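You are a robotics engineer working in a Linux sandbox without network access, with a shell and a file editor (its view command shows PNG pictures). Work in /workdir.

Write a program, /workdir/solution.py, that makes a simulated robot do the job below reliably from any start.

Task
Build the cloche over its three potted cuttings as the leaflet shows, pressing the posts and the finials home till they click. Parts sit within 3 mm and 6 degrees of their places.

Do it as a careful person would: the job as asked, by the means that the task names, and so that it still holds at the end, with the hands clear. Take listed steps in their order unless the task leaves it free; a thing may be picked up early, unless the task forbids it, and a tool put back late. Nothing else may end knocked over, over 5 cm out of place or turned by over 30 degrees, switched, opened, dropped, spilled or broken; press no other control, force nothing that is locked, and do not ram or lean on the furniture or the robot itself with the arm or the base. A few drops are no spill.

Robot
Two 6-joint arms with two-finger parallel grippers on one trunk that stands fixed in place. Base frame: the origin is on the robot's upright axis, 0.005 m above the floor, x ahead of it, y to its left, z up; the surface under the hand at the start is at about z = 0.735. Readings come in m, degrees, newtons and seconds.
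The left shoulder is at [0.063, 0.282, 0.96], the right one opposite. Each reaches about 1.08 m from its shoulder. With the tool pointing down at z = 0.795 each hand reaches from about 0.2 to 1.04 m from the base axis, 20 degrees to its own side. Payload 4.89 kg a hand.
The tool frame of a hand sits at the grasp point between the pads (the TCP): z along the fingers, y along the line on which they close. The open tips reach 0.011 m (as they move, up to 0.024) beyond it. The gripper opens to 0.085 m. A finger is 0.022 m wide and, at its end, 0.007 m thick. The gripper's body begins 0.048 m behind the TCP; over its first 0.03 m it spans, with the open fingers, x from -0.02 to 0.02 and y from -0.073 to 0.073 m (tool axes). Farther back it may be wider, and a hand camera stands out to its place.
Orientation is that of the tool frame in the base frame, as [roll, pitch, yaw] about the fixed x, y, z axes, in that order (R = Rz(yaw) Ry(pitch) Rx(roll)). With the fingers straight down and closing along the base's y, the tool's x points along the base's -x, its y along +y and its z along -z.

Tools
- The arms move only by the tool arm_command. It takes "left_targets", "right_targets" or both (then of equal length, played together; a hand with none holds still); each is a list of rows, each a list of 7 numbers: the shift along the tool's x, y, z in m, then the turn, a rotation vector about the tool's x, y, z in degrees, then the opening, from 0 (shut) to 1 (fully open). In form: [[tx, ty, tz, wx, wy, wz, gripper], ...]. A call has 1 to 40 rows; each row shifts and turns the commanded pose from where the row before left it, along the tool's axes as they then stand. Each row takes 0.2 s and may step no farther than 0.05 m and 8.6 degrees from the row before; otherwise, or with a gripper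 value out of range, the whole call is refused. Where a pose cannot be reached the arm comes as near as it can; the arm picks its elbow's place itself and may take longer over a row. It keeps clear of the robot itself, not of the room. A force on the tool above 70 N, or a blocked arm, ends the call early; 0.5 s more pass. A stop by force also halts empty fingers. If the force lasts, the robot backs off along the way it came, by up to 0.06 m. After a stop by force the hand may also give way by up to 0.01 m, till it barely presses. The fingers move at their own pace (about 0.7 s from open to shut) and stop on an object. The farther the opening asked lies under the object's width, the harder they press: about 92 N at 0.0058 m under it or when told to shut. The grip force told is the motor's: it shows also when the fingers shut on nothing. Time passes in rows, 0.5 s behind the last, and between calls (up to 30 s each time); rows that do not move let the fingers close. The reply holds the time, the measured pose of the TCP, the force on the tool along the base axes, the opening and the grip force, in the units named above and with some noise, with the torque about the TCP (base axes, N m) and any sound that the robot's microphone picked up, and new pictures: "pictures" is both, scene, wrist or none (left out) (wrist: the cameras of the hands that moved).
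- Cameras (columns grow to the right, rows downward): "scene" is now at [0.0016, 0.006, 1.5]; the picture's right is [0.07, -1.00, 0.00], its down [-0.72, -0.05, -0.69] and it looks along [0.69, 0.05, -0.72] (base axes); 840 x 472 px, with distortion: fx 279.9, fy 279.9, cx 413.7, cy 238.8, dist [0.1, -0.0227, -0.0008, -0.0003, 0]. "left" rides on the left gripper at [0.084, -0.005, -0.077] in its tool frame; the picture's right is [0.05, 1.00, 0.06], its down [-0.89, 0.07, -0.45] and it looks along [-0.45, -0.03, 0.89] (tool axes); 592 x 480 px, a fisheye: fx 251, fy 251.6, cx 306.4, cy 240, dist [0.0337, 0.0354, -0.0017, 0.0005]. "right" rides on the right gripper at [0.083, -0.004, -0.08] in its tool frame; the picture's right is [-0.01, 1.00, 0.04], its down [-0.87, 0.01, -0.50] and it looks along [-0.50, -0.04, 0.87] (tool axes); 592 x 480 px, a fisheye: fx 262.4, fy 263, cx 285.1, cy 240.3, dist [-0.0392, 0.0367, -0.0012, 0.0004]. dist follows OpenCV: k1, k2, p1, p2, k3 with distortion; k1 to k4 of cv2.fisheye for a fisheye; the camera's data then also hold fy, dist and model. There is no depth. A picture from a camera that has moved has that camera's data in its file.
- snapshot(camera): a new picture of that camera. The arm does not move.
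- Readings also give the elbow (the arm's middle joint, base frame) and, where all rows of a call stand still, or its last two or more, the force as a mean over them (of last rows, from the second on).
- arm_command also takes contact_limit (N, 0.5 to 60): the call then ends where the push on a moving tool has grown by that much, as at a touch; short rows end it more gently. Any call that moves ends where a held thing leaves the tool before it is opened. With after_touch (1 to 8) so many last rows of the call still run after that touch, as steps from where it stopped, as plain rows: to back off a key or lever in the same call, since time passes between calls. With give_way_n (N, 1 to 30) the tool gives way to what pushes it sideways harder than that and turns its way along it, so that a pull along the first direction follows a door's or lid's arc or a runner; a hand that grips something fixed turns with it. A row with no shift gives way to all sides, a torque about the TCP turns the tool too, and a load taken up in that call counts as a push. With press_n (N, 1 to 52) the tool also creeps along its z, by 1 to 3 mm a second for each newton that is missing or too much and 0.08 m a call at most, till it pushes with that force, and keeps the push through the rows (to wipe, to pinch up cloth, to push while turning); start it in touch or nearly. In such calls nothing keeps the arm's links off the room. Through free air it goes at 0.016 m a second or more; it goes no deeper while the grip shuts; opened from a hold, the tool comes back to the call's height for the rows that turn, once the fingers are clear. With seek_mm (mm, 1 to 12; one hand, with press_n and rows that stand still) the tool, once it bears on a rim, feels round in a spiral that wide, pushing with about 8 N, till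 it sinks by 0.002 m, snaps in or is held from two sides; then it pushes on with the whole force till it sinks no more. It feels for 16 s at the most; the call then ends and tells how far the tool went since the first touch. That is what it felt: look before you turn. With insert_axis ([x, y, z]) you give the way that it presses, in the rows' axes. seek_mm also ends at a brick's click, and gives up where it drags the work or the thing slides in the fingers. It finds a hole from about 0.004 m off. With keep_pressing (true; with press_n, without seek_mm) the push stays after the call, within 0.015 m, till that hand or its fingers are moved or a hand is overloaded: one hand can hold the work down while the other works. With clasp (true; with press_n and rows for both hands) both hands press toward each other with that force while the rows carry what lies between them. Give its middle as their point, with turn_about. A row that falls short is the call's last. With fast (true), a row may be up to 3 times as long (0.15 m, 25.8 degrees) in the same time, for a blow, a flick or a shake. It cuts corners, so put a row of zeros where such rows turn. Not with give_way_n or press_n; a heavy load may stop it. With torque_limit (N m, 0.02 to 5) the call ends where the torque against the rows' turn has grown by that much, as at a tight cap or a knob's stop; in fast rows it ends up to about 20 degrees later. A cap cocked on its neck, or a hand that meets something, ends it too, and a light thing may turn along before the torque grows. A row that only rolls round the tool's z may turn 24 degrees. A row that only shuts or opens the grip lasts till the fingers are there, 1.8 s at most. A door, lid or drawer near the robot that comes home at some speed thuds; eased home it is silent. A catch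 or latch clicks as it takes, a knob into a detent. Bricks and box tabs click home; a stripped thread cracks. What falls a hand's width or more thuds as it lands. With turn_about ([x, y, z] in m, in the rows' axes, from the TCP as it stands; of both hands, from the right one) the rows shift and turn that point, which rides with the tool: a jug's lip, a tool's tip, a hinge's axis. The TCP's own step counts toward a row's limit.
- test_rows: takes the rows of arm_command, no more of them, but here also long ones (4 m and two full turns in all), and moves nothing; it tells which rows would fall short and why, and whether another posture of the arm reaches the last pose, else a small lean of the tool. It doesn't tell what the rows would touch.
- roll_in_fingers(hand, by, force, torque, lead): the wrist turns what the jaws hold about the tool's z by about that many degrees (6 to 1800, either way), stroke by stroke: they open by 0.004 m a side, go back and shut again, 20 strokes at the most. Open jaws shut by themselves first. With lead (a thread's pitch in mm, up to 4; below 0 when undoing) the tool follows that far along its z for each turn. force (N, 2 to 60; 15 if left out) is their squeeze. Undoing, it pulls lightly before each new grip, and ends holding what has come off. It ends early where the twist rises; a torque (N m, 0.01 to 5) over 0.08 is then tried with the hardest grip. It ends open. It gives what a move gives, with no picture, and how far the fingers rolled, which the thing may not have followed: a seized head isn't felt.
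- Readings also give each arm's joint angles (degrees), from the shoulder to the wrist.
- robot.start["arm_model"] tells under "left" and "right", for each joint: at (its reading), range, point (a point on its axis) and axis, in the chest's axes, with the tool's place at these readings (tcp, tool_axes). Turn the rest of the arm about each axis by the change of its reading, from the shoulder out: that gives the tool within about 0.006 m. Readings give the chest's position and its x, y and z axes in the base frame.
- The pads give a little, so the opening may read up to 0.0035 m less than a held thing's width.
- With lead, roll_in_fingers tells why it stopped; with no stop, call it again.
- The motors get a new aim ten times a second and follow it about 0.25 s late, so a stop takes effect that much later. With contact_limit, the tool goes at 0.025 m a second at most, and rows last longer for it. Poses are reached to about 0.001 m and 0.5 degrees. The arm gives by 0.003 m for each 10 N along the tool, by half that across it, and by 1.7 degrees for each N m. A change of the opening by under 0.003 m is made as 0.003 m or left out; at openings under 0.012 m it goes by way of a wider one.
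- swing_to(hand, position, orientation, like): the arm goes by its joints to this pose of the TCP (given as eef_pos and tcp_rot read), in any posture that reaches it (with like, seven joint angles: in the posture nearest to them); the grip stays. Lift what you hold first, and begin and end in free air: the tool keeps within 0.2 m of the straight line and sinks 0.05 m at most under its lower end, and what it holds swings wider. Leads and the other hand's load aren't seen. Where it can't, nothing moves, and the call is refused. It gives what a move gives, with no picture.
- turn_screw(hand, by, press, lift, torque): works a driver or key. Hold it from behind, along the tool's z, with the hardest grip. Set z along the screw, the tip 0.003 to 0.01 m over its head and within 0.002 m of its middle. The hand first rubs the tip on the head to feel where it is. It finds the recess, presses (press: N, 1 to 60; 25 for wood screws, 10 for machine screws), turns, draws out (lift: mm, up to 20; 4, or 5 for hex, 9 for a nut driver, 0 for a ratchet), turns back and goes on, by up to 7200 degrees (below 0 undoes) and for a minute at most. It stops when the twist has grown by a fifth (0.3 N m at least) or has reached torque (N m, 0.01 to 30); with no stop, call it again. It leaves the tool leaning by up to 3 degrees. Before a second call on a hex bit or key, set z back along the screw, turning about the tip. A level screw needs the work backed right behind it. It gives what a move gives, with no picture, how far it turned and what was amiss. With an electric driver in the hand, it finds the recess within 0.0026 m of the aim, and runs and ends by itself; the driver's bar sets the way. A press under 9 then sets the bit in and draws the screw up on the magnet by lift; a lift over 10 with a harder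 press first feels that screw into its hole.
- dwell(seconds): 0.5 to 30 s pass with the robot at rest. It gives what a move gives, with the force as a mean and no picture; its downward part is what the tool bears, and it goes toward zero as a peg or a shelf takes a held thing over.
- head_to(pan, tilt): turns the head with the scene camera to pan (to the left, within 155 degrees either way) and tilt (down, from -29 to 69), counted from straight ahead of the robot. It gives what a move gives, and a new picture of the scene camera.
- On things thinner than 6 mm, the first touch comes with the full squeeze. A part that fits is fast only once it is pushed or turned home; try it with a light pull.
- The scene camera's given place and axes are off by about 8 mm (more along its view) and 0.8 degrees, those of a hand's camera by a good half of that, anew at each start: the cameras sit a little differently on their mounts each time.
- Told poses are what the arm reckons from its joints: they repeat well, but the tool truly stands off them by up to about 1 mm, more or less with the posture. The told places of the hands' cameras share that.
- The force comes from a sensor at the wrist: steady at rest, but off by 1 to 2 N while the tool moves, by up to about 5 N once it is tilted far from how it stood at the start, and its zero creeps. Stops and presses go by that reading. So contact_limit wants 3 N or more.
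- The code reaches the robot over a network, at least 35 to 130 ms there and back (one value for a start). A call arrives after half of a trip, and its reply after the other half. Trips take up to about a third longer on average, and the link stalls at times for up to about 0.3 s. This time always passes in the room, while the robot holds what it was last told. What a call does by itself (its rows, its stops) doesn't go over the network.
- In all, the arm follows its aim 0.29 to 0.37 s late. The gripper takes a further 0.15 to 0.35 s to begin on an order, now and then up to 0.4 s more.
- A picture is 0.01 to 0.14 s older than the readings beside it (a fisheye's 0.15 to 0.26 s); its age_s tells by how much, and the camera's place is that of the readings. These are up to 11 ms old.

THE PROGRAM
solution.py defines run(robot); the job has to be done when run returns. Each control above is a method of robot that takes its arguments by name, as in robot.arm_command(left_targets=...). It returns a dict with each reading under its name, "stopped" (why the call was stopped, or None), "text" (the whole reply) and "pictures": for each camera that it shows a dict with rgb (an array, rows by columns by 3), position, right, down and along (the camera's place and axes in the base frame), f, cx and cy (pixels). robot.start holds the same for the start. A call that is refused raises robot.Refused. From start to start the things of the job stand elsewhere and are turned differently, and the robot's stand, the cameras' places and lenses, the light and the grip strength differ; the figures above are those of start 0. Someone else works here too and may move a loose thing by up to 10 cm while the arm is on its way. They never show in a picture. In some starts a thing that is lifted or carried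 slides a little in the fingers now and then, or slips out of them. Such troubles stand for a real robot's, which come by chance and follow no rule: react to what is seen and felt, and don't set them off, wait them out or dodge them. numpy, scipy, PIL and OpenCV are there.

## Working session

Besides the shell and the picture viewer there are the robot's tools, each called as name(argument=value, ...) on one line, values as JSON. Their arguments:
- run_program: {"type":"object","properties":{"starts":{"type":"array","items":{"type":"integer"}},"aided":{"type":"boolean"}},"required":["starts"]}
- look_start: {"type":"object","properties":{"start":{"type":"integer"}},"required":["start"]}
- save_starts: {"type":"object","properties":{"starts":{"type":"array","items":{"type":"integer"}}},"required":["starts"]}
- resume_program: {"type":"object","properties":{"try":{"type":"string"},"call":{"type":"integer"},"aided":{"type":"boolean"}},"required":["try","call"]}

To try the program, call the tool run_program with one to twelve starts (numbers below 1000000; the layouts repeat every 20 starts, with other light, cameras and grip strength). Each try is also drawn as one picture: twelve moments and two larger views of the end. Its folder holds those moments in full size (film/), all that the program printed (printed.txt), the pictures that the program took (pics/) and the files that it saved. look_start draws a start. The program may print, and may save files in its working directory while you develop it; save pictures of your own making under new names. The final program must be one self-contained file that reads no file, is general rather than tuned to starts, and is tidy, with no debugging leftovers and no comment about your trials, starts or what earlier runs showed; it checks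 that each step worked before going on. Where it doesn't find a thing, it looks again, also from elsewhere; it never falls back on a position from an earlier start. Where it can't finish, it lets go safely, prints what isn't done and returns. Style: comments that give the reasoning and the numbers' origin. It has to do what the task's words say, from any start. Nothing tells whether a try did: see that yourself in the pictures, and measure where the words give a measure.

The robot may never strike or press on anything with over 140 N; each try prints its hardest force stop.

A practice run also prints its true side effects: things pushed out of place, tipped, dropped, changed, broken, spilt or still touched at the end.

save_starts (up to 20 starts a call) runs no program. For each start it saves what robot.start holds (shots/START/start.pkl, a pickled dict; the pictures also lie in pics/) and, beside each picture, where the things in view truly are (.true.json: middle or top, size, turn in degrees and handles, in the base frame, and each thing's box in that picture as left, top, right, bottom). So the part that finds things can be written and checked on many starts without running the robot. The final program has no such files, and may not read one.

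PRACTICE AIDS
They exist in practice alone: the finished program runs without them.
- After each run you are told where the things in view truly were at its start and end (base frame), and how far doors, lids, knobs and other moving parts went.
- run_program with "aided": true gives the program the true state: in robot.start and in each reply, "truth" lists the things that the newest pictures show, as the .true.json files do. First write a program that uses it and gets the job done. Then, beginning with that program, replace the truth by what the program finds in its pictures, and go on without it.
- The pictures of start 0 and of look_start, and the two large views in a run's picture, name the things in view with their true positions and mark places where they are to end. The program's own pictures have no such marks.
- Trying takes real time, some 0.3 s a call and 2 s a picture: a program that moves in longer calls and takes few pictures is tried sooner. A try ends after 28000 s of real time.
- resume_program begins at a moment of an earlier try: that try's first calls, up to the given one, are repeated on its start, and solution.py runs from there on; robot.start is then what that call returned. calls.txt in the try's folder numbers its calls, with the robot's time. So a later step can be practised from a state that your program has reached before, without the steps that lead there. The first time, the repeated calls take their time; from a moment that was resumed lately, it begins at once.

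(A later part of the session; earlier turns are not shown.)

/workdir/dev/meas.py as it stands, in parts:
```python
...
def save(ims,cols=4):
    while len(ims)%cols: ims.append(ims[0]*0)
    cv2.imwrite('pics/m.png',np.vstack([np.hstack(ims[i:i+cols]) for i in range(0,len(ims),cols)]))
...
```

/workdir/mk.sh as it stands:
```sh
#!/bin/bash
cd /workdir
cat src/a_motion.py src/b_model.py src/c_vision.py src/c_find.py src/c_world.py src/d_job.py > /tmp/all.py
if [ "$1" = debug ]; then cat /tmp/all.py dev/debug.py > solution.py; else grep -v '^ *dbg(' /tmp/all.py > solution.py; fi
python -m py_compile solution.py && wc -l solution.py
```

```bash
cd /workdir && sed -n 1150,1792p solution.py
```

```text
    def note_grip(self, part, hand):
        """Corrects a part's pose in the hand, so that the camera's errors cancel at its seat."""
        is_wide = len(part.kind.feet) > 1
        fit(part, [self.look(hand)], self.others(),
            (2 * is_wide, 1.5, 0, 0.7, 0, 1.5 * is_wide), hand.pose)

    def note_slide(self, part, view):
        """Sees whether the held part has slid down; one view tells that only where it is plain."""
        pose = part.pose
        level = shift(*view.tool[:3, 3]) @ turn(z=bearing(view.tool[:3, 1]) - 90)
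        as_taken = fit(part, [view], self.others(), (1, 1, 1.5, 0, 1, 0), level)
        part.put(shift(z=-13 * MM) @ pose, part.carrier)
        as_slid = fit(part, [view], self.others(), (1, 1, 11, 0, 1, 0), level)
        if as_slid > max(SEEN, as_taken + 0.09):
            pose = shift(z=(part.pose - pose)[2, 3]) @ pose
        part.put(pose, part.carrier)

    def shows_seated(self, part, views):
        """Whether these views show a part on the base within the 3 mm that the job allows."""
        self.locate(self.base, views)
        seat = part.local
        found = fit(part, views, self.others(), (2.5, 2.5, 2.5, 0, 0, 0))
        part.local = seat
        return found > SEEN


# ---------------------------------------------------------------------------
# The job
# ---------------------------------------------------------------------------

STEPS = ("pot", "post", "short pane", "long pane", "frame", "roof", "finial")   # the leaflet's
MOVABLE = ("pot", "roof", "finial")     # what may be stood elsewhere for a better grip
HEADROOM = 0.04         # under whatever travels over the table; a load may slide by 20 mm
HOVER = 0.03            # over the mouth of a seat
LOOK_HEIGHT = 0.065     # over a grip: the part is then in full view ahead of the fingertips
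SIDE_PUSH = 2.5         # N; more than friction gives under a light touch
MAX_PRESS = 58          # N; a push fit takes up to 49 N, and the arm stops at 70 N
EASY_STRETCH = 0.78     # shoulder to wrist, with some reach to spare
AWKWARD = 13            # cost; standing a finial up comes to 9.5 at its best
PARK_X, PARK_Y = 0.28, 0.55     # where the idle hand waits, on its own side
PATIENCE = 9            # tries for one part; a fallen one may take four where all goes well


def excess(value, allowed):
    return max(0.0, value - allowed)


class Builder:
    def __init__(self, robot):
        self.hands = [Hand(robot, "left"), Hand(robot, "right")]
        self.world = World(robot, self.hands)
        self.may_slide = True       # the base is moved once at most, and only if need be
        self.failures = []          # (hand, pose) of the grips that did not work

    # Planning ---------------------------------------------------------------

    def cost(self, hand, pose, part, rise, opening=None):
        """How awkward it is to handle a part at this pose and so much above; inf if impossible."""
        stretch, bend, roll = hand.posture(shift(z=rise) @ pose)
        if stretch > MAX_STRETCH or abs(roll) > MAX_ROLL or abs(bend) > 60:
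            return np.inf
        centres, radii = hand.spheres(pose, part.kind.opening if opening is None else opening)
        gap = min(0.03, (centres[:, 2] - radii)[radii > 0.009].min() - self.world.table,
                  *(other.clearance(centres, radii) for other in self.world.others(part)
                    if distance(other.pose, pose) < 0.55))
        # The other hand is parked; its open fingers and the room kept round them take 0.12 m.
        if gap < 0 or (radii - hand.sign * centres[:, 1]).max() > PARK_Y - 0.12:
            return np.inf
        failed = sum(other is hand and distance(tried, pose) < 0.02
                     and turn_between(tried, pose) < 40 for other, tried in self.failures)
        # The leaflet and the plants behind the kit and the fence beside the table are not
        # modelled, so the hand had better stay between the kit and the robot.
        astray = (excess((centres[:, 0] + radii).max(), self.world.far_edge - 0.03)
                  + excess((abs(centres[:, 1]) + radii).max(), 0.7)
                  + excess(-hand.sign * pose[1, 3], 0.2))
        return (0.02 / (gap + 0.002) + (excess(stretch, 0.76) + excess(0.3, stretch)) / 0.02
                + excess(abs(roll), 90) / 100 + abs(bend) / 60 + astray / 0.03
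                + angle_between(pose[:3, 2], -UP) / 12 + 2 * failed ** 2)

    def stretch(self, hand, part):
        return min(hand.posture(shift(z=part.kind.lift) @ part.pose @ grip)[0]
                   for grip in part.kind.grips)

    def plan(self, part, goals, grips=None):
        """The best (cost, hand, grip, goal) to take a part to one of these poses."""
        kind = part.kind
        picks = [(self.cost(hand, part.pose @ grip, part, kind.lift), hand, grip)
                 for hand in self.hands for grip in grips or part.grips()]
        best, known = (np.inf, None, None, None), {}
        for first, hand, grip in sorted(picks, key=lambda pick: pick[0]):
            if first >= best[0]:
                break
            for goal in goals:
                key = hand.side, tuple((goal @ grip).round(4).flat)
                if key not in known:
                    known[key] = self.cost(hand, goal @ grip, part, kind.depth + 0.01)
                if first + known[key] < best[0]:
                    best = first + known[key], hand, grip, goal
        return best

    def free_seats(self, kind):
        """The seats on the base that are still empty, in all their ways round."""
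        taken = [part.local for part in self.world.built() if part.kind is kind]
        return [seat @ way for seat in kind.seats for way in kind.turns
                if all(distance(seat, other) > 0.01 for other in taken)]

    def goals(self, part):
        return [self.world.base.pose @ seat for seat in self.free_seats(part.kind)]

    def plan_seat(self, part):
        return self.plan(part, self.goals(part))

    # Moving about -----------------------------------------------------------

    def go(self, hand, *corners, **options):
        """A move through free air."""
        stopped = hand.move(*corners, rest=1, **options)
        if not hand.is_at(hand.aim):
            hand.aim = hand.pose
        if stopped:
            raise Setback(f"the {hand.side} arm was stopped: {stopped}")

    def fly(self, hand, goal):
        """Goes up, over everything on the way, and down to this pose."""
        load = self.world.load(hand)
        hang, sweep = 0.03, 0.11
        if load is not None:
            corners = apply(load.local, load.kind.corners)
            hang = max(hang, *((-corners @ pose[2, :3]).max() for pose in (hand.aim, goal)))
            sweep = max(sweep, norm(corners, axis=1).max() + 0.02)
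        sweep += 0.3 * max(norm(pose[:2, 2]) for pose in (hand.aim, goal))      # a leaning wrist
        way = np.linspace(hand.aim[:2, 3], goal[:2, 3], 20)
        height = self.world.top_near(way, sweep) + hang + HEADROOM
        corners = [shift(z=0.01) @ hand.aim]
        if norm(way[0] - way[-1]) > 0.015 or turn_between(hand.aim, goal) > 10:
            ends = [hand.drawn_in(shift(z=excess(height, pose[2, 3])) @ pose)
                    for pose in (corners[0], goal)]
            corners = ends if norm((ends[0] - corners[0])[:2, 3]) < MM else corners + ends
        self.go(hand, *[corner for corner in corners if distance(corner, goal) > 3 * MM], goal)

    def park(self, hand):
        """Takes a hand back to its own side, out of the other's way."""
        home = shift(PARK_X, hand.sign * PARK_Y, self.world.table + 0.34) @ tool_axes()
        if distance(hand.aim, home) > 0.02:
            self.fly(hand, home)

    def travel(self, hand, goal):
        for other in self.hands:
            if other is not hand:
                self.park(other)
        self.fly(hand, goal)

    # Looking ----------------------------------------------------------------

    def view_from(self, hand, pose):
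        hand.opening = FULL_OPENING
        self.travel(hand, hand.drawn_in(pose, EASY_STRETCH))
        return self.world.look(hand)

    def overview(self, attempt):
        """Pictures of the whole table from above; each attempt looks from other places."""
        ahead, out, yaw = [(0, 0, 0), (0.1, 0.13, 25), (-0.1, 0.07, -25)][attempt % 3]
        return [self.view_from(hand, shift(x + ahead, (y + out) * hand.sign, self.world.table + 0.3)
                               @ tool_axes(yaw * hand.sign))
                for hand in self.hands
                for x, y in ((0.58, 0.36), (0.84, 0.34), (0.8, 0.06), (0.58, 0.06))]

    def views_over(self, hand, place):
        """Two close pictures of a place, with the camera on either side of it."""
        above = shift(*place + 0.11 * UP) @ tool_axes(bearing(place - hand.shoulder))
        return [self.view_from(hand, above @ turn(z=yaw)) for yaw in (-80, 80)]

    def views_of_base(self):
        """Pictures of the base from all round, with the camera a quarter of a metre off."""
        middle, views = self.world.base.middle(), []
        for hand in self.hands[::-1]:
            for yaw, lean, tilt in ((0, 25, 0), (-100, 0, 0), (-50, 10, 20), (50, 10, -20),
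                                    (100, 0, 0), (155, 0, 0)):
                axes = (tool_axes(bearing(middle - hand.shoulder) + yaw * hand.sign, lean)
                        @ turn(x=tilt * hand.sign))
                views.append(self.view_from(hand, shift(*middle) @ axes
                                            @ shift(-0.01 if lean else -0.07, 0, -0.195)))
        return views

    def check(self, part, views):
        if not self.world.locate(part, views):
            raise Setback(f"the {part.name} is not where it was")

    def survey(self):
        """Measures the base, and by it the cameras; then finds the rest of the kit."""
        world = self.world
        for attempt in range(3):
            views = self.overview(attempt)
            poses = Plan(views, world.table, 1.0).candidates(world.base, [world.base])
            for pose in poses[:1 + attempt]:
                world.base.put(pose)
                if world.measure(self.views_of_base(), views):
                    world.take_stock(views)
                    for again in (1, 2):
                        if world.missing():
                            world.take_stock(self.overview(attempt + again))
                    return world.mark_out()
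        raise GiveUp("the base is not to be found")

    # Taking and setting parts -----------------------------------------------

    def pick(self, part, planner):
        """Takes a part as planner(part) says; returns the hand and the part's goal."""
        kind, world, failures = part.kind, self.world, self.failures
        for _ in range(3):
            _, hand, grip, goal = planner(part)
            if hand is None:
                raise Setback(f"no hand can take the {part.name} to its place")
            above = part.middle() + 0.06 * UP
            views = self.views_over(hand, above) if part.is_fallen_post() else []
            hand.opening, planned = max(kind.opening, 0.06), part.pose
            self.travel(hand, hand.drawn_in(shift(z=LOOK_HEIGHT) @ planned @ grip))
            self.failures = failures + [(hand, planned @ grip)]     # until it has worked
            self.check(part, views + [world.look(hand)])
            # The plan holds if, in one of its ways round, the part is turned much as expected.
            changes = [turn_between(planned, part.pose @ way) for way in kind.turns]
            if min(changes) < 15:
                part.local = part.local @ kind.turns[np.argmin(changes)]
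                break
        else:
            raise Setback(f"it is unclear how the {part.name} lies")
        target, way_out = part.pose @ grip, part.pose[:3, 2] if part.is_upright() else UP
        hand.opening = kind.opening
        self.go(hand, hand.drawn_in(shift(*0.05 * way_out) @ target), step=5 * MM)
        hand.move(target, step=4 * MM, contact_limit=5)
        if distance(hand.pose, target) > 3 * MM:
            raise Setback(f"the fingers met something on their way to the {part.name}")
        hand.set_opening(kind.shut)
        if not hand.grips(kind.width):
            width = hand.width
            hand.set_opening(max(kind.opening, width + 0.01))
            raise Setback(f"the fingers shut to {width / MM:.1f} mm on the {part.name}")
        self.failures = failures
        # The pads centre the part and square it to themselves; the rest stays as it was.
        miss = inv(hand.pose) @ target
        miss = shift(miss[0, 3], 0, miss[2, 3]) @ turn(y=turn_vector(miss)[1])
        stand = part.carrier
        part.put(hand.pose @ miss @ inv(grip), hand)
        world.note_grip(part, hand)
        if stand is not None and stand.name == "pane stand":
            self.slide_stand(hand, part, stand)
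        part.haunts, part.is_laid_handy = [(part.pose, stand)], False
        self.go(hand, shift(*kind.lift * way_out) @ hand.aim, step=10 * MM)
        return hand, goal

    def lower(self, hand, part, goal, depth):
        """Lowers the held part by feel into a seat of this depth; tells whether it got there.

        A push from the side means that it has found the opening, and the tool yields.
        Without one it stands on a rim, and the tool circles, wider each time.
        """
        def height():
            return part.pose[2, 3] - goal[2, 3]

        hand.tare()
        radii = [3.0 * MM, 2.4 * MM, 1.8 * MM, 1.3 * MM, 0.8 * MM]
        for attempt in range(12):
            before = height()
            # Slowly at the seat's mouth and near its bottom, faster in between.
            if not (hand.sink(8 * MM, 1.5 * MM) or hand.sink(excess(height(), 4 * MM), 5 * MM, 6)):
                hand.sink(15 * MM, 1.5 * MM)
            if not hand.grips(part.kind.width):
                raise Setback(f"the {part.name} has slipped out of the fingers")
            if height() > 3 * MM and attempt % 4 == 0:
                self.world.note_slide(part, self.world.look(hand))
            # A slide in the fingers that is too small to see makes a part seem to stop short.
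            is_in = height() < min(0.6 * depth, 0.025) and before - height() < 3 * MM
            if height() < 3 * MM or is_in and attempt >= 2:
                return True
            level, middle, touched = hand.aim, part.pose[:3, 3], height()
            bearing_down = shift(z=-2 * MM) @ level
            hand.move(bearing_down, rest=2)
            before = height()
            if touched - before < 1.3 * MM and norm(hand.push()[:2]) < SIDE_PUSH:
                if not radii:
                    break
                radius = radii.pop()
                circles = [shift(radius * np.cos(a), radius * np.sin(a))
                           @ swivel(middle, 0.4 * radius / MM * np.sin(1.5 * a)) @ bearing_down
                           for a in np.arange(1, 17) * np.pi / 4]
                hand.play(circles + circles[-1:] * 2)
< truncated lines 288-356 >
...part.local, kind.feet), kind.play)
        hand.sounds.clear()
        goal = world.base.pose @ seat
        part.haunts[1:] = [(goal, None if kind.clicks else world.base)]
        return (self.lower(hand, part, goal, kind.depth)
                and (not kind.clicks or self.press(hand) or self.press_on_top(hand, part, goal)))

    def let_go(self, hand, part, pose, carrier=None):
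        hand.set_opening(part.kind.opening)
        part.put(pose, carrier)
        self.go(hand, hand.drawn_in(shift(z=LOOK_HEIGHT) @ hand.aim), step=20 * MM)

    def bring_down(self, hand, part, pose):
        """Takes the held part down to the table or into its stand; tells whether it got there."""
        above = shift(z=part.kind.lift) @ pose @ inv(part.local)
        self.travel(hand, hand.drawn_in(shift(z=HOVER) @ above))
        hand.move(above, step=4 * MM, contact_limit=TOUCH)
        is_down = self.lower(hand, part, pose, part.kind.lift)
        hand.relax()
        return is_down

    # Bringing things within reach -------------------------------------------

    def base_way(self):
        """The poses of the shortest clear slide that brings the base's seats within easy reach."""
        world, base = self.world, self.world.base
        if not self.may_slide:
            return [base.pose]
        needs = {(part.kind, tuple(hand for hand in self.hands if self.stretch(hand, part) < 0.79)
                  if part.name != "finial" else ()) for part in world.loose()}

        def strain(pose):
            return max((min(hand.posture(shift(z=kind.depth) @ pose @ seat @ kind.grips[0])[0]
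                            for hand in able or self.hands)
                        for kind, able in needs for seat in kind.seats), default=0)

        def way(x, y, yaw):
            return [shift(t * x, t * y) @ base.pose @ turn(z=t * yaw) for t in np.linspace(0, 1, 6)]

        def gaps(poses):
            """To each other thing, and to where the table may end. Finials can be moved aside."""
            rim = np.vstack([apply(pose, base.kind.edges[:, 0] * [1, 1, 0.4]) for pose in poses])
            return np.array([part.clearance(rim, 0) for part in world.others(base)
                             if part.carrier is None and part.name != "finial"]
                            + [0.035 - world.beyond_ground(rim)])

        best, allowed = [base.pose], np.minimum(gaps([base.pose]), 0.025) - 3 * MM
        least = 10 * excess(strain(base.pose), EASY_STRETCH) - 0.05
        slides = np.mgrid[-0.2:0.001:0.01, -0.14:0.141:0.02, -24:25:12].reshape(3, -1).T
        for length, slide in sorted(zip(norm(slides * [1, 1, 0.003], axis=1), slides.tolist())):
            if length < least:
                poses = way(*slide)
                price = length + 10 * excess(strain(poses[-1]), EASY_STRETCH)
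                if price < least and np.all(gaps(poses) >= allowed):
                    best, least = poses, price
        return best

    def slide_base(self, hand):
        """Draws the base nearer by the post that the hand has just clicked into it."""
        base, way = self.world.base, self.base_way()
        if len(way) > 1 and not self.crowding(way, 0.04):
            goal = way[-1] @ inv(base.pose) @ hand.aim
            if abs(hand.posture(goal)[2]) < MAX_ROLL and hand.posture(goal)[0] < MAX_STRETCH:
                self.go(hand, *[pose @ inv(base.pose) @ hand.aim for pose in way[1:]], step=6 * MM)
                hand.relax()
                base.put(way[-1])
                self.may_slide = False

    def slide_stand(self, hand, pane, stand):
        """Draws the stand nearer by the pane just gripped, if another in it is out of reach.

        Where the pane leant in its slot, the pads have dragged the stand under it. That is
        undone, so that the stand stays within the 5 cm that a thing may be out of its place.
        """
        start, pitch = hand.aim, PANE_PITCH * self.world.scale * MM
        dragged = ((inv(stand.pose) @ pane.pose)[1, 3] % pitch - pitch / 2) * stand.pose[:2, 1]
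        worst = max((self.stretch(hand, part) for part in self.world.loose()
                     if part.carrier is stand), default=0)
        nearer = min(worst - 0.792, 0.04) if worst > MAX_STRETCH - 3 * MM else 0
        way = nearer * unit(hand.shoulder[:2] - start[:2, 3]) - dragged
        if norm(way) > 4 * MM:
            hand.move(hand.drawn_in(shift(*way) @ start), step=3 * MM, contact_limit=12)
            hand.relax()
            stand.put(shift(*dragged + (hand.pose - start)[:2, 3]) @ stand.pose)

    def crowding(self, poses, room):
        """The finials that would have less room than this beside the base at any of these poses."""
        bases = [Part(self.world.base.kind, pose) for pose in poses]
        return [part for part in self.world.loose() if part.name == "finial"
                and any(base.clearance(part.middle()[None], room) < 0 for base in bases)]

    def handy_places(self, part, way):
        """The free places from which a part gets to its seat best.

        They lie well off the base's way, and well inside the table's edges in case it falls.
        """
        grip = part.kind.grips[0]
        onward = [min(50, *(self.cost(hand, way[-1] @ seat @ grip, part, HOVER)
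                            for seat in self.free_seats(part.kind))) for hand in self.hands]

        def price(place):
            return (min(self.cost(hand, place @ grip, part, HOVER) + more
                        for hand, more in zip(self.hands, onward))
                    + excess(0.26, min(distance(place, pose) for pose in way)) / 0.01
                    + excess(part.kind.height / 2, self.world.room(part, place)) / 0.002
                    + excess(self.world.beyond_ground(place[:3, 3]), -0.1) / 0.02)

        places = sorted(self.world.free_places(part), key=price)[:6]
        return [place @ turn(z=yaw) for place in places for yaw in range(0, 360, 30)
                if price(place) < price(places[0]) + 3]

    def move_over(self, part, places, grips=None):
        hand, goal = self.pick(part, lambda _: self.plan(part, places, grips))
        if not self.bring_down(hand, part, goal):
            raise Setback(f"the {part.name} does not come down on the table")
        self.let_go(hand, part, goal)

    def lay_handy(self, part, way):
        """Puts a part where a hand has room to lean over it; tells whether that could be done."""
        def price(pose):
            return min(self.cost(hand, pose @ grip, part, LOOK_HEIGHT)
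                       for hand in self.hands for grip in part.kind.lying_grips([45])[1:])

        grips, attitude = part.shifting_grips(), shift() if part.is_upright() else part.kind.lying
        places = [place @ attitude for place in self.handy_places(part, way)
                  if self.world.room(part, place @ attitude) > 0.015]
        if not part.is_upright():
            places = sorted(places, key=price)[:8]
        is_possible = self.plan(part, places, grips)[0] < np.inf
        if is_possible:
            self.move_over(part, places, grips)
        part.is_laid_handy = True
        return is_possible

    def way_out(self, part):
        """The short, clear slide by which a part gains most in room and in reach."""
        def worth(way):
            gaps = [self.world.room(part, shift(*t * way) @ part.pose) for t in np.arange(5) / 4]
            above = shift(*part.middle() + way + HOVER * UP) @ tool_axes()
            strain = excess(min(hand.posture(above)[0] for hand in self.hands), EASY_STRETCH)
            return gaps[-1] - 3 * strain if min(gaps) > min(gaps[0], 0.02) - 3 * MM else -np.inf

        return max((length * turn(z=yaw)[:3, 0] for length in (0, 0.01, 0.02, 0.04, 0.06)
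                    for yaw in range(0, 360, 15)), key=worth)

    def draw_out(self, part):
        """Draws a part that no hand can take out of its tight spot, or to within reach."""
        kind, way, tips = part.kind, self.way_out(part), shift(z=tip_reach(0))
        if part.name == "roof":     # the open fingers go astride its handle, leaning sideways
            opening, ends = kind.opening, [part.pose @ grip @ tips @ turn(x=tilt)
                                           for grip in kind.grips for tilt in (-20, 20)]
        else:                       # the shut fingertips bear on it
            top = shift(*part.middle() + kind.width / 2 * UP)
            opening, ends = 0, [top @ tool_axes(yaw, lean)
                                for yaw in range(0, 360, 15) for lean in (0, 20, 40)]
        touches = [(hand, end @ inv(tips)) for hand in self.hands for end in ends]
        costs = [max(self.cost(hand, shift(*t * way) @ pose, part, HOVER, opening) for t in (0, 1))
                 for hand, pose in touches]
        if min(costs) == np.inf or not way.any() or part.name == "pot":     # it would be crushed
            raise Setback(f"no hand can get at the {part.name}")
        hand, pose = touches[np.argmin(costs)]
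        hand.opening = opening
        self.travel(hand, shift(z=HOVER) @ pose)
        if hand.sink(HOVER + 3 * MM, 2 * MM):
            hand.move(shift(z=-8 * GIVE_ALONG) @ hand.aim)      # 8 N, ten times a post's weight
        hand.move(shift(*way) @ hand.aim, step=4 * MM, contact_limit=15)
        part.put(shift(*(hand.pose - pose)[:2, 3]) @ part.pose)
        self.go(hand, shift(z=HOVER) @ hand.aim, hand.drawn_in(shift(z=LOOK_HEIGHT) @ hand.aim))
        self.check(part, [self.world.look(hand)])

    def retrieve(self, part):
        """Deals with a part that lies or is hard to take; if need be, it is moved first.

        A post goes straight into its socket. A finial is stood on the table, since only
        a grip from above can press it home.
        """
        way, is_finial = [self.world.base.pose], part.name == "finial"
        goals = self.handy_places(part, way) if is_finial else self.goals(part)
        cost = self.plan(part, goals)[0]
        if cost > AWKWARD and not part.is_laid_handy and self.lay_handy(part, way):
            return
        if cost == np.inf:
            part.is_laid_handy = False
            self.draw_out(part)
        elif is_finial:
            self.move_over(part, goals)
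        else:
            self.install(part)

    # The steps --------------------------------------------------------------

    def install(self, part):
        world, base = self.world, self.world.base
        _, hand, _, goal = self.plan_seat(part)
        if part.name in COVERS and hand is not None:
            # It will hide its seat from the camera, so the hand looks at that first.
            self.check(base, self.views_over(hand, goal[:3, 3]))
        hand, goal = self.pick(part, self.plan_seat)
        seat = inv(base.pose) @ goal
        if not any(self.set_in(hand, part, seat) for _ in range(1 if part.name in COVERS else 2)):
            raise Setback(f"the {part.name} does not go home")
        if part.name == "post":
            self.slide_base(hand)
        self.let_go(hand, part, base.pose @ seat, base)
        top = np.r_[part.pose[:2, 3], max(other.corners()[:, 2].max() for other in world.built())]
        if not (world.shows_seated(part, [world.look(hand)])
                or world.shows_seated(part, self.views_over(hand, top))):
            part.haunts = [(part.pose, base)]
            part.put(NOWHERE)
            raise Setback(f"the {part.name} does not show in its seat")

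    def put_back(self):
        """Frees the hands after a setback: what they still hold goes back where it came from."""
        for hand in self.hands:
            part = self.world.load(hand)
            hand.aim = hand.pose
            hand.play([hand.aim] * 3)
            if part is not None and hand.grips(part.kind.width):
                self.bring_down(hand, part, part.haunts[0][0])
                self.let_go(hand, part, *part.haunts[0])
            elif part is not None:
                self.let_go(hand, part, NOWHERE)

    def advance(self, name):
        """Does the next thing that this step of the leaflet needs."""
        parts = [part for part in self.world.loose() if part.name == name]
        if not parts or not self.world.base.is_found():
            raise Setback(f"the {'base' if parts else name} is not to be seen")
        costs = {part: self.plan_seat(part)[0] for part in parts if part.is_upright()}
        ready = [part for part in costs if costs[part] < np.inf or name not in MOVABLE]
        # A fallen post goes first if it can be taken, since the next may come to stand in the way.
        fallen = [part for part in parts if part.is_fallen_post() and part not in ready
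                  and self.plan(part, [part.pose], part.shifting_grips())[0] < np.inf]
        way = self.base_way() if name == "post" else []
        # Once the posts stand, the open gripper needs 75 mm beside them.
        crowded = [finial for finial in self.crowding(way, 0.075) if not finial.is_laid_handy]
        if crowded:
            self.lay_handy(crowded[0], way)
        elif ready and not fallen:
            self.install(min(ready, key=costs.get))
        else:
            self.retrieve((fallen or parts)[0])

    def add(self, name):
        """Builds one more part in, and maps the table anew after each setback."""
        done, setbacks, trouble = len(self.world.built()), 0, None
        for _ in range(PATIENCE):
            try:
                if trouble is not None:
                    self.put_back()
                    self.world.take_stock(self.overview(setbacks - 1))
                    trouble = None
                if len(self.world.built()) == done:     # else it has slipped into its seat
                    self.advance(name)
            except Setback as setback:
                print(f"Setback: {setback}.")
                setbacks, trouble = setbacks + 1, setback
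            if trouble is None and len(self.world.built()) > done:
                return
        raise GiveUp(trouble or f"the {name} does not get to its seat")

    def build(self):
        self.survey()
        for name in STEPS:
            while self.free_seats(self.world.kit[name]):
                self.add(name)

    def finish(self):
        """Leaves the hands empty and clear of the work, and tells what is not done."""
        try:
            self.put_back()
            for hand in self.hands:
                self.park(hand)
        except (Setback, self.world.robot.Refused) as reason:
            print(f"The hands could not be cleared: {reason}.")
        left = [part.name for part in self.world.parts
                if part.kind.seats and part.carrier is not self.world.base]
        print("Not built in: " + ", ".join(sorted(left, key=STEPS.index)) + "." if left
              else "The cloche is built.")


def run(robot):
    builder = Builder(robot)
    try:
        builder.build()
    except (GiveUp, Setback, robot.Refused) as reason:
        print(f"Giving up: {reason}.")
    builder.finish()
```

```bash
cd /workdir && sed -n 845,900p solution.py; head -3 runs/035_start173/calls.txt | cut -c1-300; awk 'NR>=305 && NR<=350' runs/035_start173/calls.txt | cut -c1-200
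```

```text
        "paint": ramp(red, -0.08, -0.2),
        "leaf": ramp(red, 0.25, 0.45) * ramp(blue, -0.7, -0.4),
        "brass": (ramp(blue + np.maximum(red, 0) / 2, -0.07, -0.3)
                  * ramp(abs(red - 0.15), 0.35, 0.23)),
        "acrylic": (ramp(cv2.morphologyEx(red, cv2.MORPH_BLACKHAT, disc), 0.02, 0.1)
                    * ramp(light, -0.4, -0.2)),
        # A post mirrors what is round it: lying, the sky. Standing, it shows by its dark grooves.
        "sky": ramp(blue, 0.04, 0.14) * ramp(red, -0.2, -0.12),
        "groove": ramp(cv2.dilate(upright, None), 0.02, 0.1) * ramp(abs(red - 0.05), 0.25, 0.15),
    }


def small_spots(layer):
    """A layer without whatever is longer than 50 mm, such as the hedge's yellow leaves."""
    half = round(0.025 / CELL)
    longer = np.zeros_like(layer)
    for angle in np.radians(np.arange(0, 180, 10)):
        end = np.rint(half * np.array([np.cos(angle), np.sin(angle)])).astype(int)
        line = cv2.line(np.zeros((2 * half + 1,) * 2, np.uint8), half - end, half + end, 1)
        longer = np.maximum(longer, cv2.morphologyEx(layer, cv2.MORPH_OPEN, line))
    return np.maximum(layer - cv2.dilate(longer, None, iterations=2), 0)


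class Plan:
    """The table as seen from straight above, put together from several views."""

    def __init__(self, views, table, scale):
        self.views, self.table, self.size = views, table, scale * MM
        self.signs = [signs(view, table) for view in views]
        # The fence and the hedge have specks of every colour, but no table round them.
        self.on_table = ndimage.gaussian_filter(self.layer("table", 0), 0.03 / CELL) ** 2

    def layer(self, surface, height):
        """The signs of a surface at a height in mm: the views agree only on what is that high."""
        points = plan_points(self.table + height * self.size, 4)
        cells = np.dstack(np.meshgrid(np.arange(len(PLAN_X)), np.arange(len(PLAN_Y)))) / 4
        total, weights = 0.0, 0.02
        for view, found in zip(self.views, self.signs):
            away = norm(points - view.pose[:3, 3], axis=2)
            shown = view.shows(points.reshape(-1, 3)).reshape(away.shape)
            weight = sample((shown / (1 + (away / 0.35) ** 6)).astype(np.float32), cells)
            pixels = sample(view.project(points).astype(np.float32), cells)
            total, weights = total + weight * sample(found[surface], pixels), weights + weight
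        return total / weights

    def uprights(self):
        """The signs of standing posts: grooves that show at all heights, or all but one."""
        return np.sort([self.layer("groove", z) for z in (40, 60, 80, 100)], 0)[:2].mean(0)

    def stencil(self, shapes, yaw):
        """A filter that adds up the means over some (weight, outline in mm) shapes."""
        half = int(max(abs(np.array(shape)[:, :2]).sum(1).max() for _, shape in shapes)
                   * self.size / CELL) + 1
        stencil = np.zeros((2 * half + 1,) * 2, np.float32)
        for weight, shape in shapes:
            corners = apply(turn(z=yaw), shape)[:, :2] * self.size / CELL + half
1 3.9 s arm_command
2 5.6 s arm_command
3 5.8 s snapshot
305 574.0 s arm_command
306 575.3 s arm_command
307 577.1 s arm_command
308 577.3 s snapshot
309 583.8 s arm_command
310 583.9 s snapshot
311 585.8 s arm_command
312 589.2 s arm_command
313 591.0 s arm_command
314 591.1 s snapshot
315 592.7 s arm_command
316 594.6 s arm_command
317 596.0 s arm_command
318 597.4 s arm_command
319 599.0 s arm_command
320 600.8 s arm_command
321 605.6 s arm_command
322 608.6 s arm_command
323 608.7 s snapshot
324 611.3 s arm_command
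325 611.4 s snapshot
326 614.2 s arm_command
327 614.4 s snapshot
328 616.8 s arm_command
329 616.9 s snapshot
330 620.9 s arm_command
331 623.9 s arm_command
332 624.0 s snapshot
333 626.6 s arm_command
334 626.7 s snapshot
335 629.6 s arm_command
336 629.8 s snapshot
337 632.2 s arm_command
338 632.3 s snapshot
339 656.8 s arm_command
340 658.2 s arm_command
341 662.2 s arm_command
342 665.6 s arm_command
343 665.8 s snapshot
344 668.3 s arm_command
345 668.5 s snapshot
346 671.2 s arm_command
347 671.3 s snapshot
348 673.5 s arm_command
349 673.6 s snapshot
350 677.5 s arm_command
```

```bash
cd /workdir && ls runs/035_start173/pics | grep png | sed -n 55,100p | tr '\n' ' '; sed -n 1436,1510p solution.py; ls dev; cat dev/debug.py; cat dev/mkres.py
```

```text
277_right.png 281_right.png 284_right.png 298_right.png 300_right.png 304_right.png 308_right.png 320_right.png 322_right.png 327_right.png 330_right.png 349_right.png 351_right.png 355_right.png 365_left.png 367_left.png 369_left.png 371_left.png 374_right.png 377_right.png 379_right.png 381_right.png 387_left.png 389_left.png 391_left.png 393_left.png 396_right.png 398_right.png 400_right.png 402_right.png 408_left.png 410_left.png 412_left.png 414_left.png 417_right.png 419_right.png 421_right.png 423_right.png 429_left.png 431_left.png 433_left.png 435_left.png 438_right.png 440_right.png 442_right.png 444_right.png                 hand.play(circles + circles[-1:] * 2)
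                if before - height() < 0.8 * MM and norm(hand.push()[:2]) < 2 * SIDE_PUSH:
                    hand.move(shift(z=MM) @ level)
                    continue
            push, twist = hand.push()[:2], hand.twist(middle)
            aside = push * GIVE_ACROSS + unit(push) * 0.5 * MM * (norm(push) > 1.5)
            yaw = np.clip(3 * twist, -0.5, 0.5) * (abs(twist) > 0.12)
            hand.move(shift(*aside, 2 * MM) @ swivel(middle, yaw) @ hand.aim)
        hand.relax()
        return False

    def press(self, hand):
        """Pushes down harder and harder till the part clicks; tells whether it did."""
        def clicked():
            return any(word in sound for sound in hand.sounds for word in ("snap", "click"))

        start = hand.pose
        for _ in range(14):
            push = hand.push()
            # A click is 1.3 mm deep; a tool that sinks twice as far is sliding along the part.
            if clicked() or push[2] > MAX_PRESS - 2 or (start - hand.pose)[2, 3] > 2.5 * MM:
                break
            # The arm does not give evenly; that shows as a push or a drift to the side.
            aside = push[:2] * GIVE_ACROSS + (start - hand.pose)[:2, 3]
            more = min(12, MAX_PRESS - push[2]) * GIVE_ALONG
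            if hand.move(shift(*aside, -more) @ hand.aim, rest=2):
                break
        hand.relax()
        return clicked()

    def press_on_top(self, hand, part, goal):
        """Where the grip is too weak to press by, the shut fingers' ends press on the part's top.

        Tells whether it clicked. The hand ends up holding the part as before.
        """
        kind, held = part.kind, shift(z=(goal - part.pose)[2, 3]) @ hand.aim
        top = apply(held @ part.local, UP * (kind.height + 8 * MM))
        # Leaning by over 20 degrees, the fingers' ends would slide off.
        lean, axis = angle_between(held[:3, 2], -UP), unit(np.cross(UP, held[:3, 2]))
        steeper = turn(*excess(lean, 20) * axis) @ held
        above = make_pose(top, steeper[:3, :3]) @ shift(z=-tip_reach(0))
        hand.set_opening(kind.opening)
        self.go(hand, above, step=10 * MM)
        hand.set_opening(0)
        hand.tare()
        has_clicked = hand.sink(11 * MM, 1.5 * MM) and self.press(hand)
        self.go(hand, above)
        hand.set_opening(kind.opening)
        hand.move(held, step=4 * MM, contact_limit=TOUCH)
        hand.set_opening(kind.shut)
        return has_clicked

    def set_in(self, hand, part, seat):
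        """Takes the held part to its seat and puts it home; tells whether that worked."""
        kind, world = part.kind, self.world

        def tool_at(height):
            return hand.drawn_in(shift(z=kind.depth + height) @ world.base.pose @ seat
                                 @ inv(part.local), MAX_STRETCH + 3 * MM)

        self.travel(hand, tool_at(HOVER))
        view = world.look(hand)
        world.note_slide(part, view)
        if part.name not in COVERS:
            self.check(world.base, [view])
        self.go(hand, shift(z=excess(hand.aim[2, 3], tool_at(HOVER)[2, 3])) @ tool_at(HOVER))
        if hand.move(tool_at(3 * MM), step=4 * MM, contact_limit=TOUCH):
            self.go(hand, shift(z=4 * MM) @ hand.aim)
        else:
            hand.settle(tool_at(3 * MM), apply(part.local, kind.feet), kind.play)
        hand.sounds.clear()
        goal = world.base.pose @ seat
        part.haunts[1:] = [(goal, None if kind.clicks else world.base)]
        return (self.lower(hand, part, goal, kind.depth)
                and (not kind.clicks or self.press(hand) or self.press_on_top(hand, part, goal)))
ba.py
ba2.py
debug.py
dims.py
drop.py
drop2.py
drop3.py
e1.py
e2.py
e3.py
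e4.py
e5.py
lib0.py
m2.py
meas.py
mkres.py
mont.py
reach.py
rl.py
showlog.py
src_old
sub.py
sumdrop.sh
sumrun.sh
t_100.py
t_159.py
t_27.py
t_brass.py
t_cal.py
t_cal2.py
t_cal3.py
t_col.py
t_dir.py
t_dirsum.py
t_end.py
t_end2.py
t_end3.py
t_fin.py
t_fin2.py
t_fit.py
t_fz.py
t_fz2.py
t_leaf.py
t_lean.py
t_lens.py
t_lens2.py
t_map.py
t_moved.py
t_ov.py
t_pin.py
t_plan.py
t_post.py
t_prof.py
t_show.py
t_sizes.py
t_slide.py
t_stock.py
t_survey.py
t_top.py
t_x.py
truthworld.py
vis.py


import pickle, time, traceback, sys
np.set_printoptions(precision=1, suppress=True, linewidth=200)
LOG, DBG = [], open('dbg.txt', 'w')
NAMES = {'cloche base': 'base', 'potted coleus cutting': 'pot', 'short acrylic pane': 'short pane', 'long acrylic pane': 'long pane', 'cloche top frame': 'frame', 'cloche roof': 'roof', 'grooved post': 'post', 'brass finial': 'finial'}
CALLS = [0]
def dbg(*a): print('%4d' % CALLS[0], *[round(float(x), 2) if isinstance(x, (float, np.floating)) else x for x in a], file=DBG, flush=True)
def _err(part, view):
    C = [t for t in (view.truth or []) if NAMES.get(t['name']) == part.name]
    if not C: return ''
    c = part.middle(); t = min(C, key=lambda t: norm(t['centre'] - c))
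    e = (t['centre'] - c) * 1e3
    if part.is_upright(): e[2] = (t['foot_top_z'][0] - part.pose[2, 3]) * 1e3
    yaw = (t['yaw'] - bearing(part.pose[:3, 0 if part.is_upright() else 2]) + 45) % 90 - 45
    return 'err %s yaw %.1f tilt %s%s' % (e, yaw, t['tilt'], ' BIG' if norm(e) > 3 else '')
def _wrap(cls, name, after):
    inner = getattr(cls, name)
    def outer(self, *a, **k):
        DEPTH.append(name); before = a[0].pose if a and isinstance(a[0], Part) else None
        try: r = inner(self, *a, **k)
        finally: DEPTH.pop()
        after(self, r, before, *a); return r
    setattr(cls, name, outer)
DEPTH = []
def _look(self, hand):
    r = self.robot.snapshot(camera=hand.side); CALLS[0] += 1
    v = View(r['pictures'][hand.side], hand); v.truth = r.get('truth')
    LOG.append(dict(call=CALLS[0], tag=sys._getframe(1).f_code.co_name, side=hand.side, pic={k: x for k, x in r['pictures'][hand.side].items() if k != 'rgb'}, tool=hand.pose, width=hand.width, truth=v.truth, scale=self.scale, table=self.table, mounts=[h.mount for h in self.hands],
                    parts=[(q.name, q.local, None if q.carrier is None else q.carrier.side if q.carrier in self.hands else self.parts.index(q.carrier)) for q in self.parts]))
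    return v
World.look = _look
_wrap(World, 'locate', lambda w, r, b, p, V: 'take_stock' in DEPTH or dbg('locate', p.name, r, agreement(p, V, w.others()), 'moved', (p.pose - b)[:2, 3] * 1e3, _err(p, V[0])))
_wrap(World, 'note_grip', lambda w, r, b, p, h: dbg('grip', p.name, h.side, h.width / MM, h.squeeze, (p.pose - b)[:3, 3] @ h.pose[:3, :3] * 1e3, turn_vector(inv(b) @ p.pose), 'posture %.2f %.0f %.0f' % h.posture(h.pose), 'lean %.0f' % angle_between(h.pose[:3, 2], -UP)))
_wrap(World, 'note_slide', lambda w, r, b, p, v: dbg('SLIDE' if distance(b, p.pose) > 1e-5 else 'held', p.name, agreement(p, [v], w.others()), (p.pose - b)[:3, 3] * 1e3, _err(p, v)))
_wrap(World, 'shows_seated', lambda w, r, b, p, V: dbg('SET', p.name, r, agreement(p, V, w.others()), _err(p, V[0])))
_wrap(World, 'measure', lambda w, r, b, V, O: dbg('measure', r, w.scale * 100, w.table * 1e3, *[h.mount for h in w.hands]))
def _stock(w, r, b, V):
    for p in w.parts:
        near = sorted(V, key=lambda v: distance(v.tool, p.pose))[:4]
        dbg('stock', p.name, *((p.pose[:3, 3] * 1e3, agreement(p, near, w.others()), _err(p, near[0])) if p.is_found() else ['MISSING']))
_wrap(World, 'take_stock', _stock)
_read = Hand.read
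def _reading(self, reply):
    _read(self, reply)
    if reply is not self.robot.start: CALLS[0] += 1
    if reply.get('heard') or reply.get('stopped') and 'as much as was asked' not in reply['stopped'].replace('by as much as','as much as'): dbg('EVENT', reply.get('heard'), reply.get('stopped'))
Hand.read = _reading
Setback.__init__ = lambda self, *a: (dbg('SETBACK', *a), Exception.__init__(self, *a))[1]
_run = run
def run(robot):
    try: _run(robot)
    except Exception: traceback.print_exc(file=sys.stdout)
    pickle.dump(LOG, open('log.pkl', 'wb'))
"""mkres.py RUN CALL 'python code using b, w, hand(side)' : solution.py that resumes with the world as logged at the look with this call."""
import sys,pickle,base64,subprocess
L=pickle.load(open(f'/workdir/runs/{sys.argv[1]}/log.pkl','rb')); l=next(l for l in L if l['call']>=int(sys.argv[2])); l0=next(l for l in L if l['tag']=='pick')
st=dict(scale=l['scale'],table=l['table'],mounts=[m.tolist() for m in l['mounts']],states=[[(n,p.tolist(),c) for n,p,c in x['parts']] for x in (l0,l)])
subprocess.run(['/workdir/mk.sh','debug'])
open('/workdir/solution.py','a').write(f'''
ST={dict(st,scale=float(st['scale']),table=float(st['table']))!r}
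def _survey(b):
    w=b.world; w.unpack(ST['scale']); w.table=ST['table']; CALLS[0]={sys.argv[2]}
    for h,m in zip(b.hands,ST['mounts']): h.mount=np.array(m)
    for i,state in enumerate(ST['states']):
        for p,(n,P,c) in zip(w.parts,state):
            old=(p.pose,p.carrier)
            p.local=np.array(P); p.carrier=None if c is None else b.hands[c=='right'] if isinstance(c,str) else w.parts[c]
            if isinstance(c,str): p.carrier.opening=p.kind.shut; p.haunts=[old]
        if i==0: w.mark_out()
    left,right=b.hands
    exec({sys.argv[3] if len(sys.argv)>3 else 'pass'!r},dict(globals(),**locals()))
Builder.survey=_survey
''')
```

```bash
cd /workdir && python - <<'E'
from PIL import Image
ims=[Image.open(f'runs/035_start173/pics/{n}.png') for n in ('369_left','371_left','379_right','381_right','391_left','400_right')]
W=Image.new('RGB',(592*3,480*2))
for i,m in enumerate(ims): W.paste(m,(592*(i%3),480*(i//3)))
W.save('/tmp/m.png')
E
```

```text
(no output)
```

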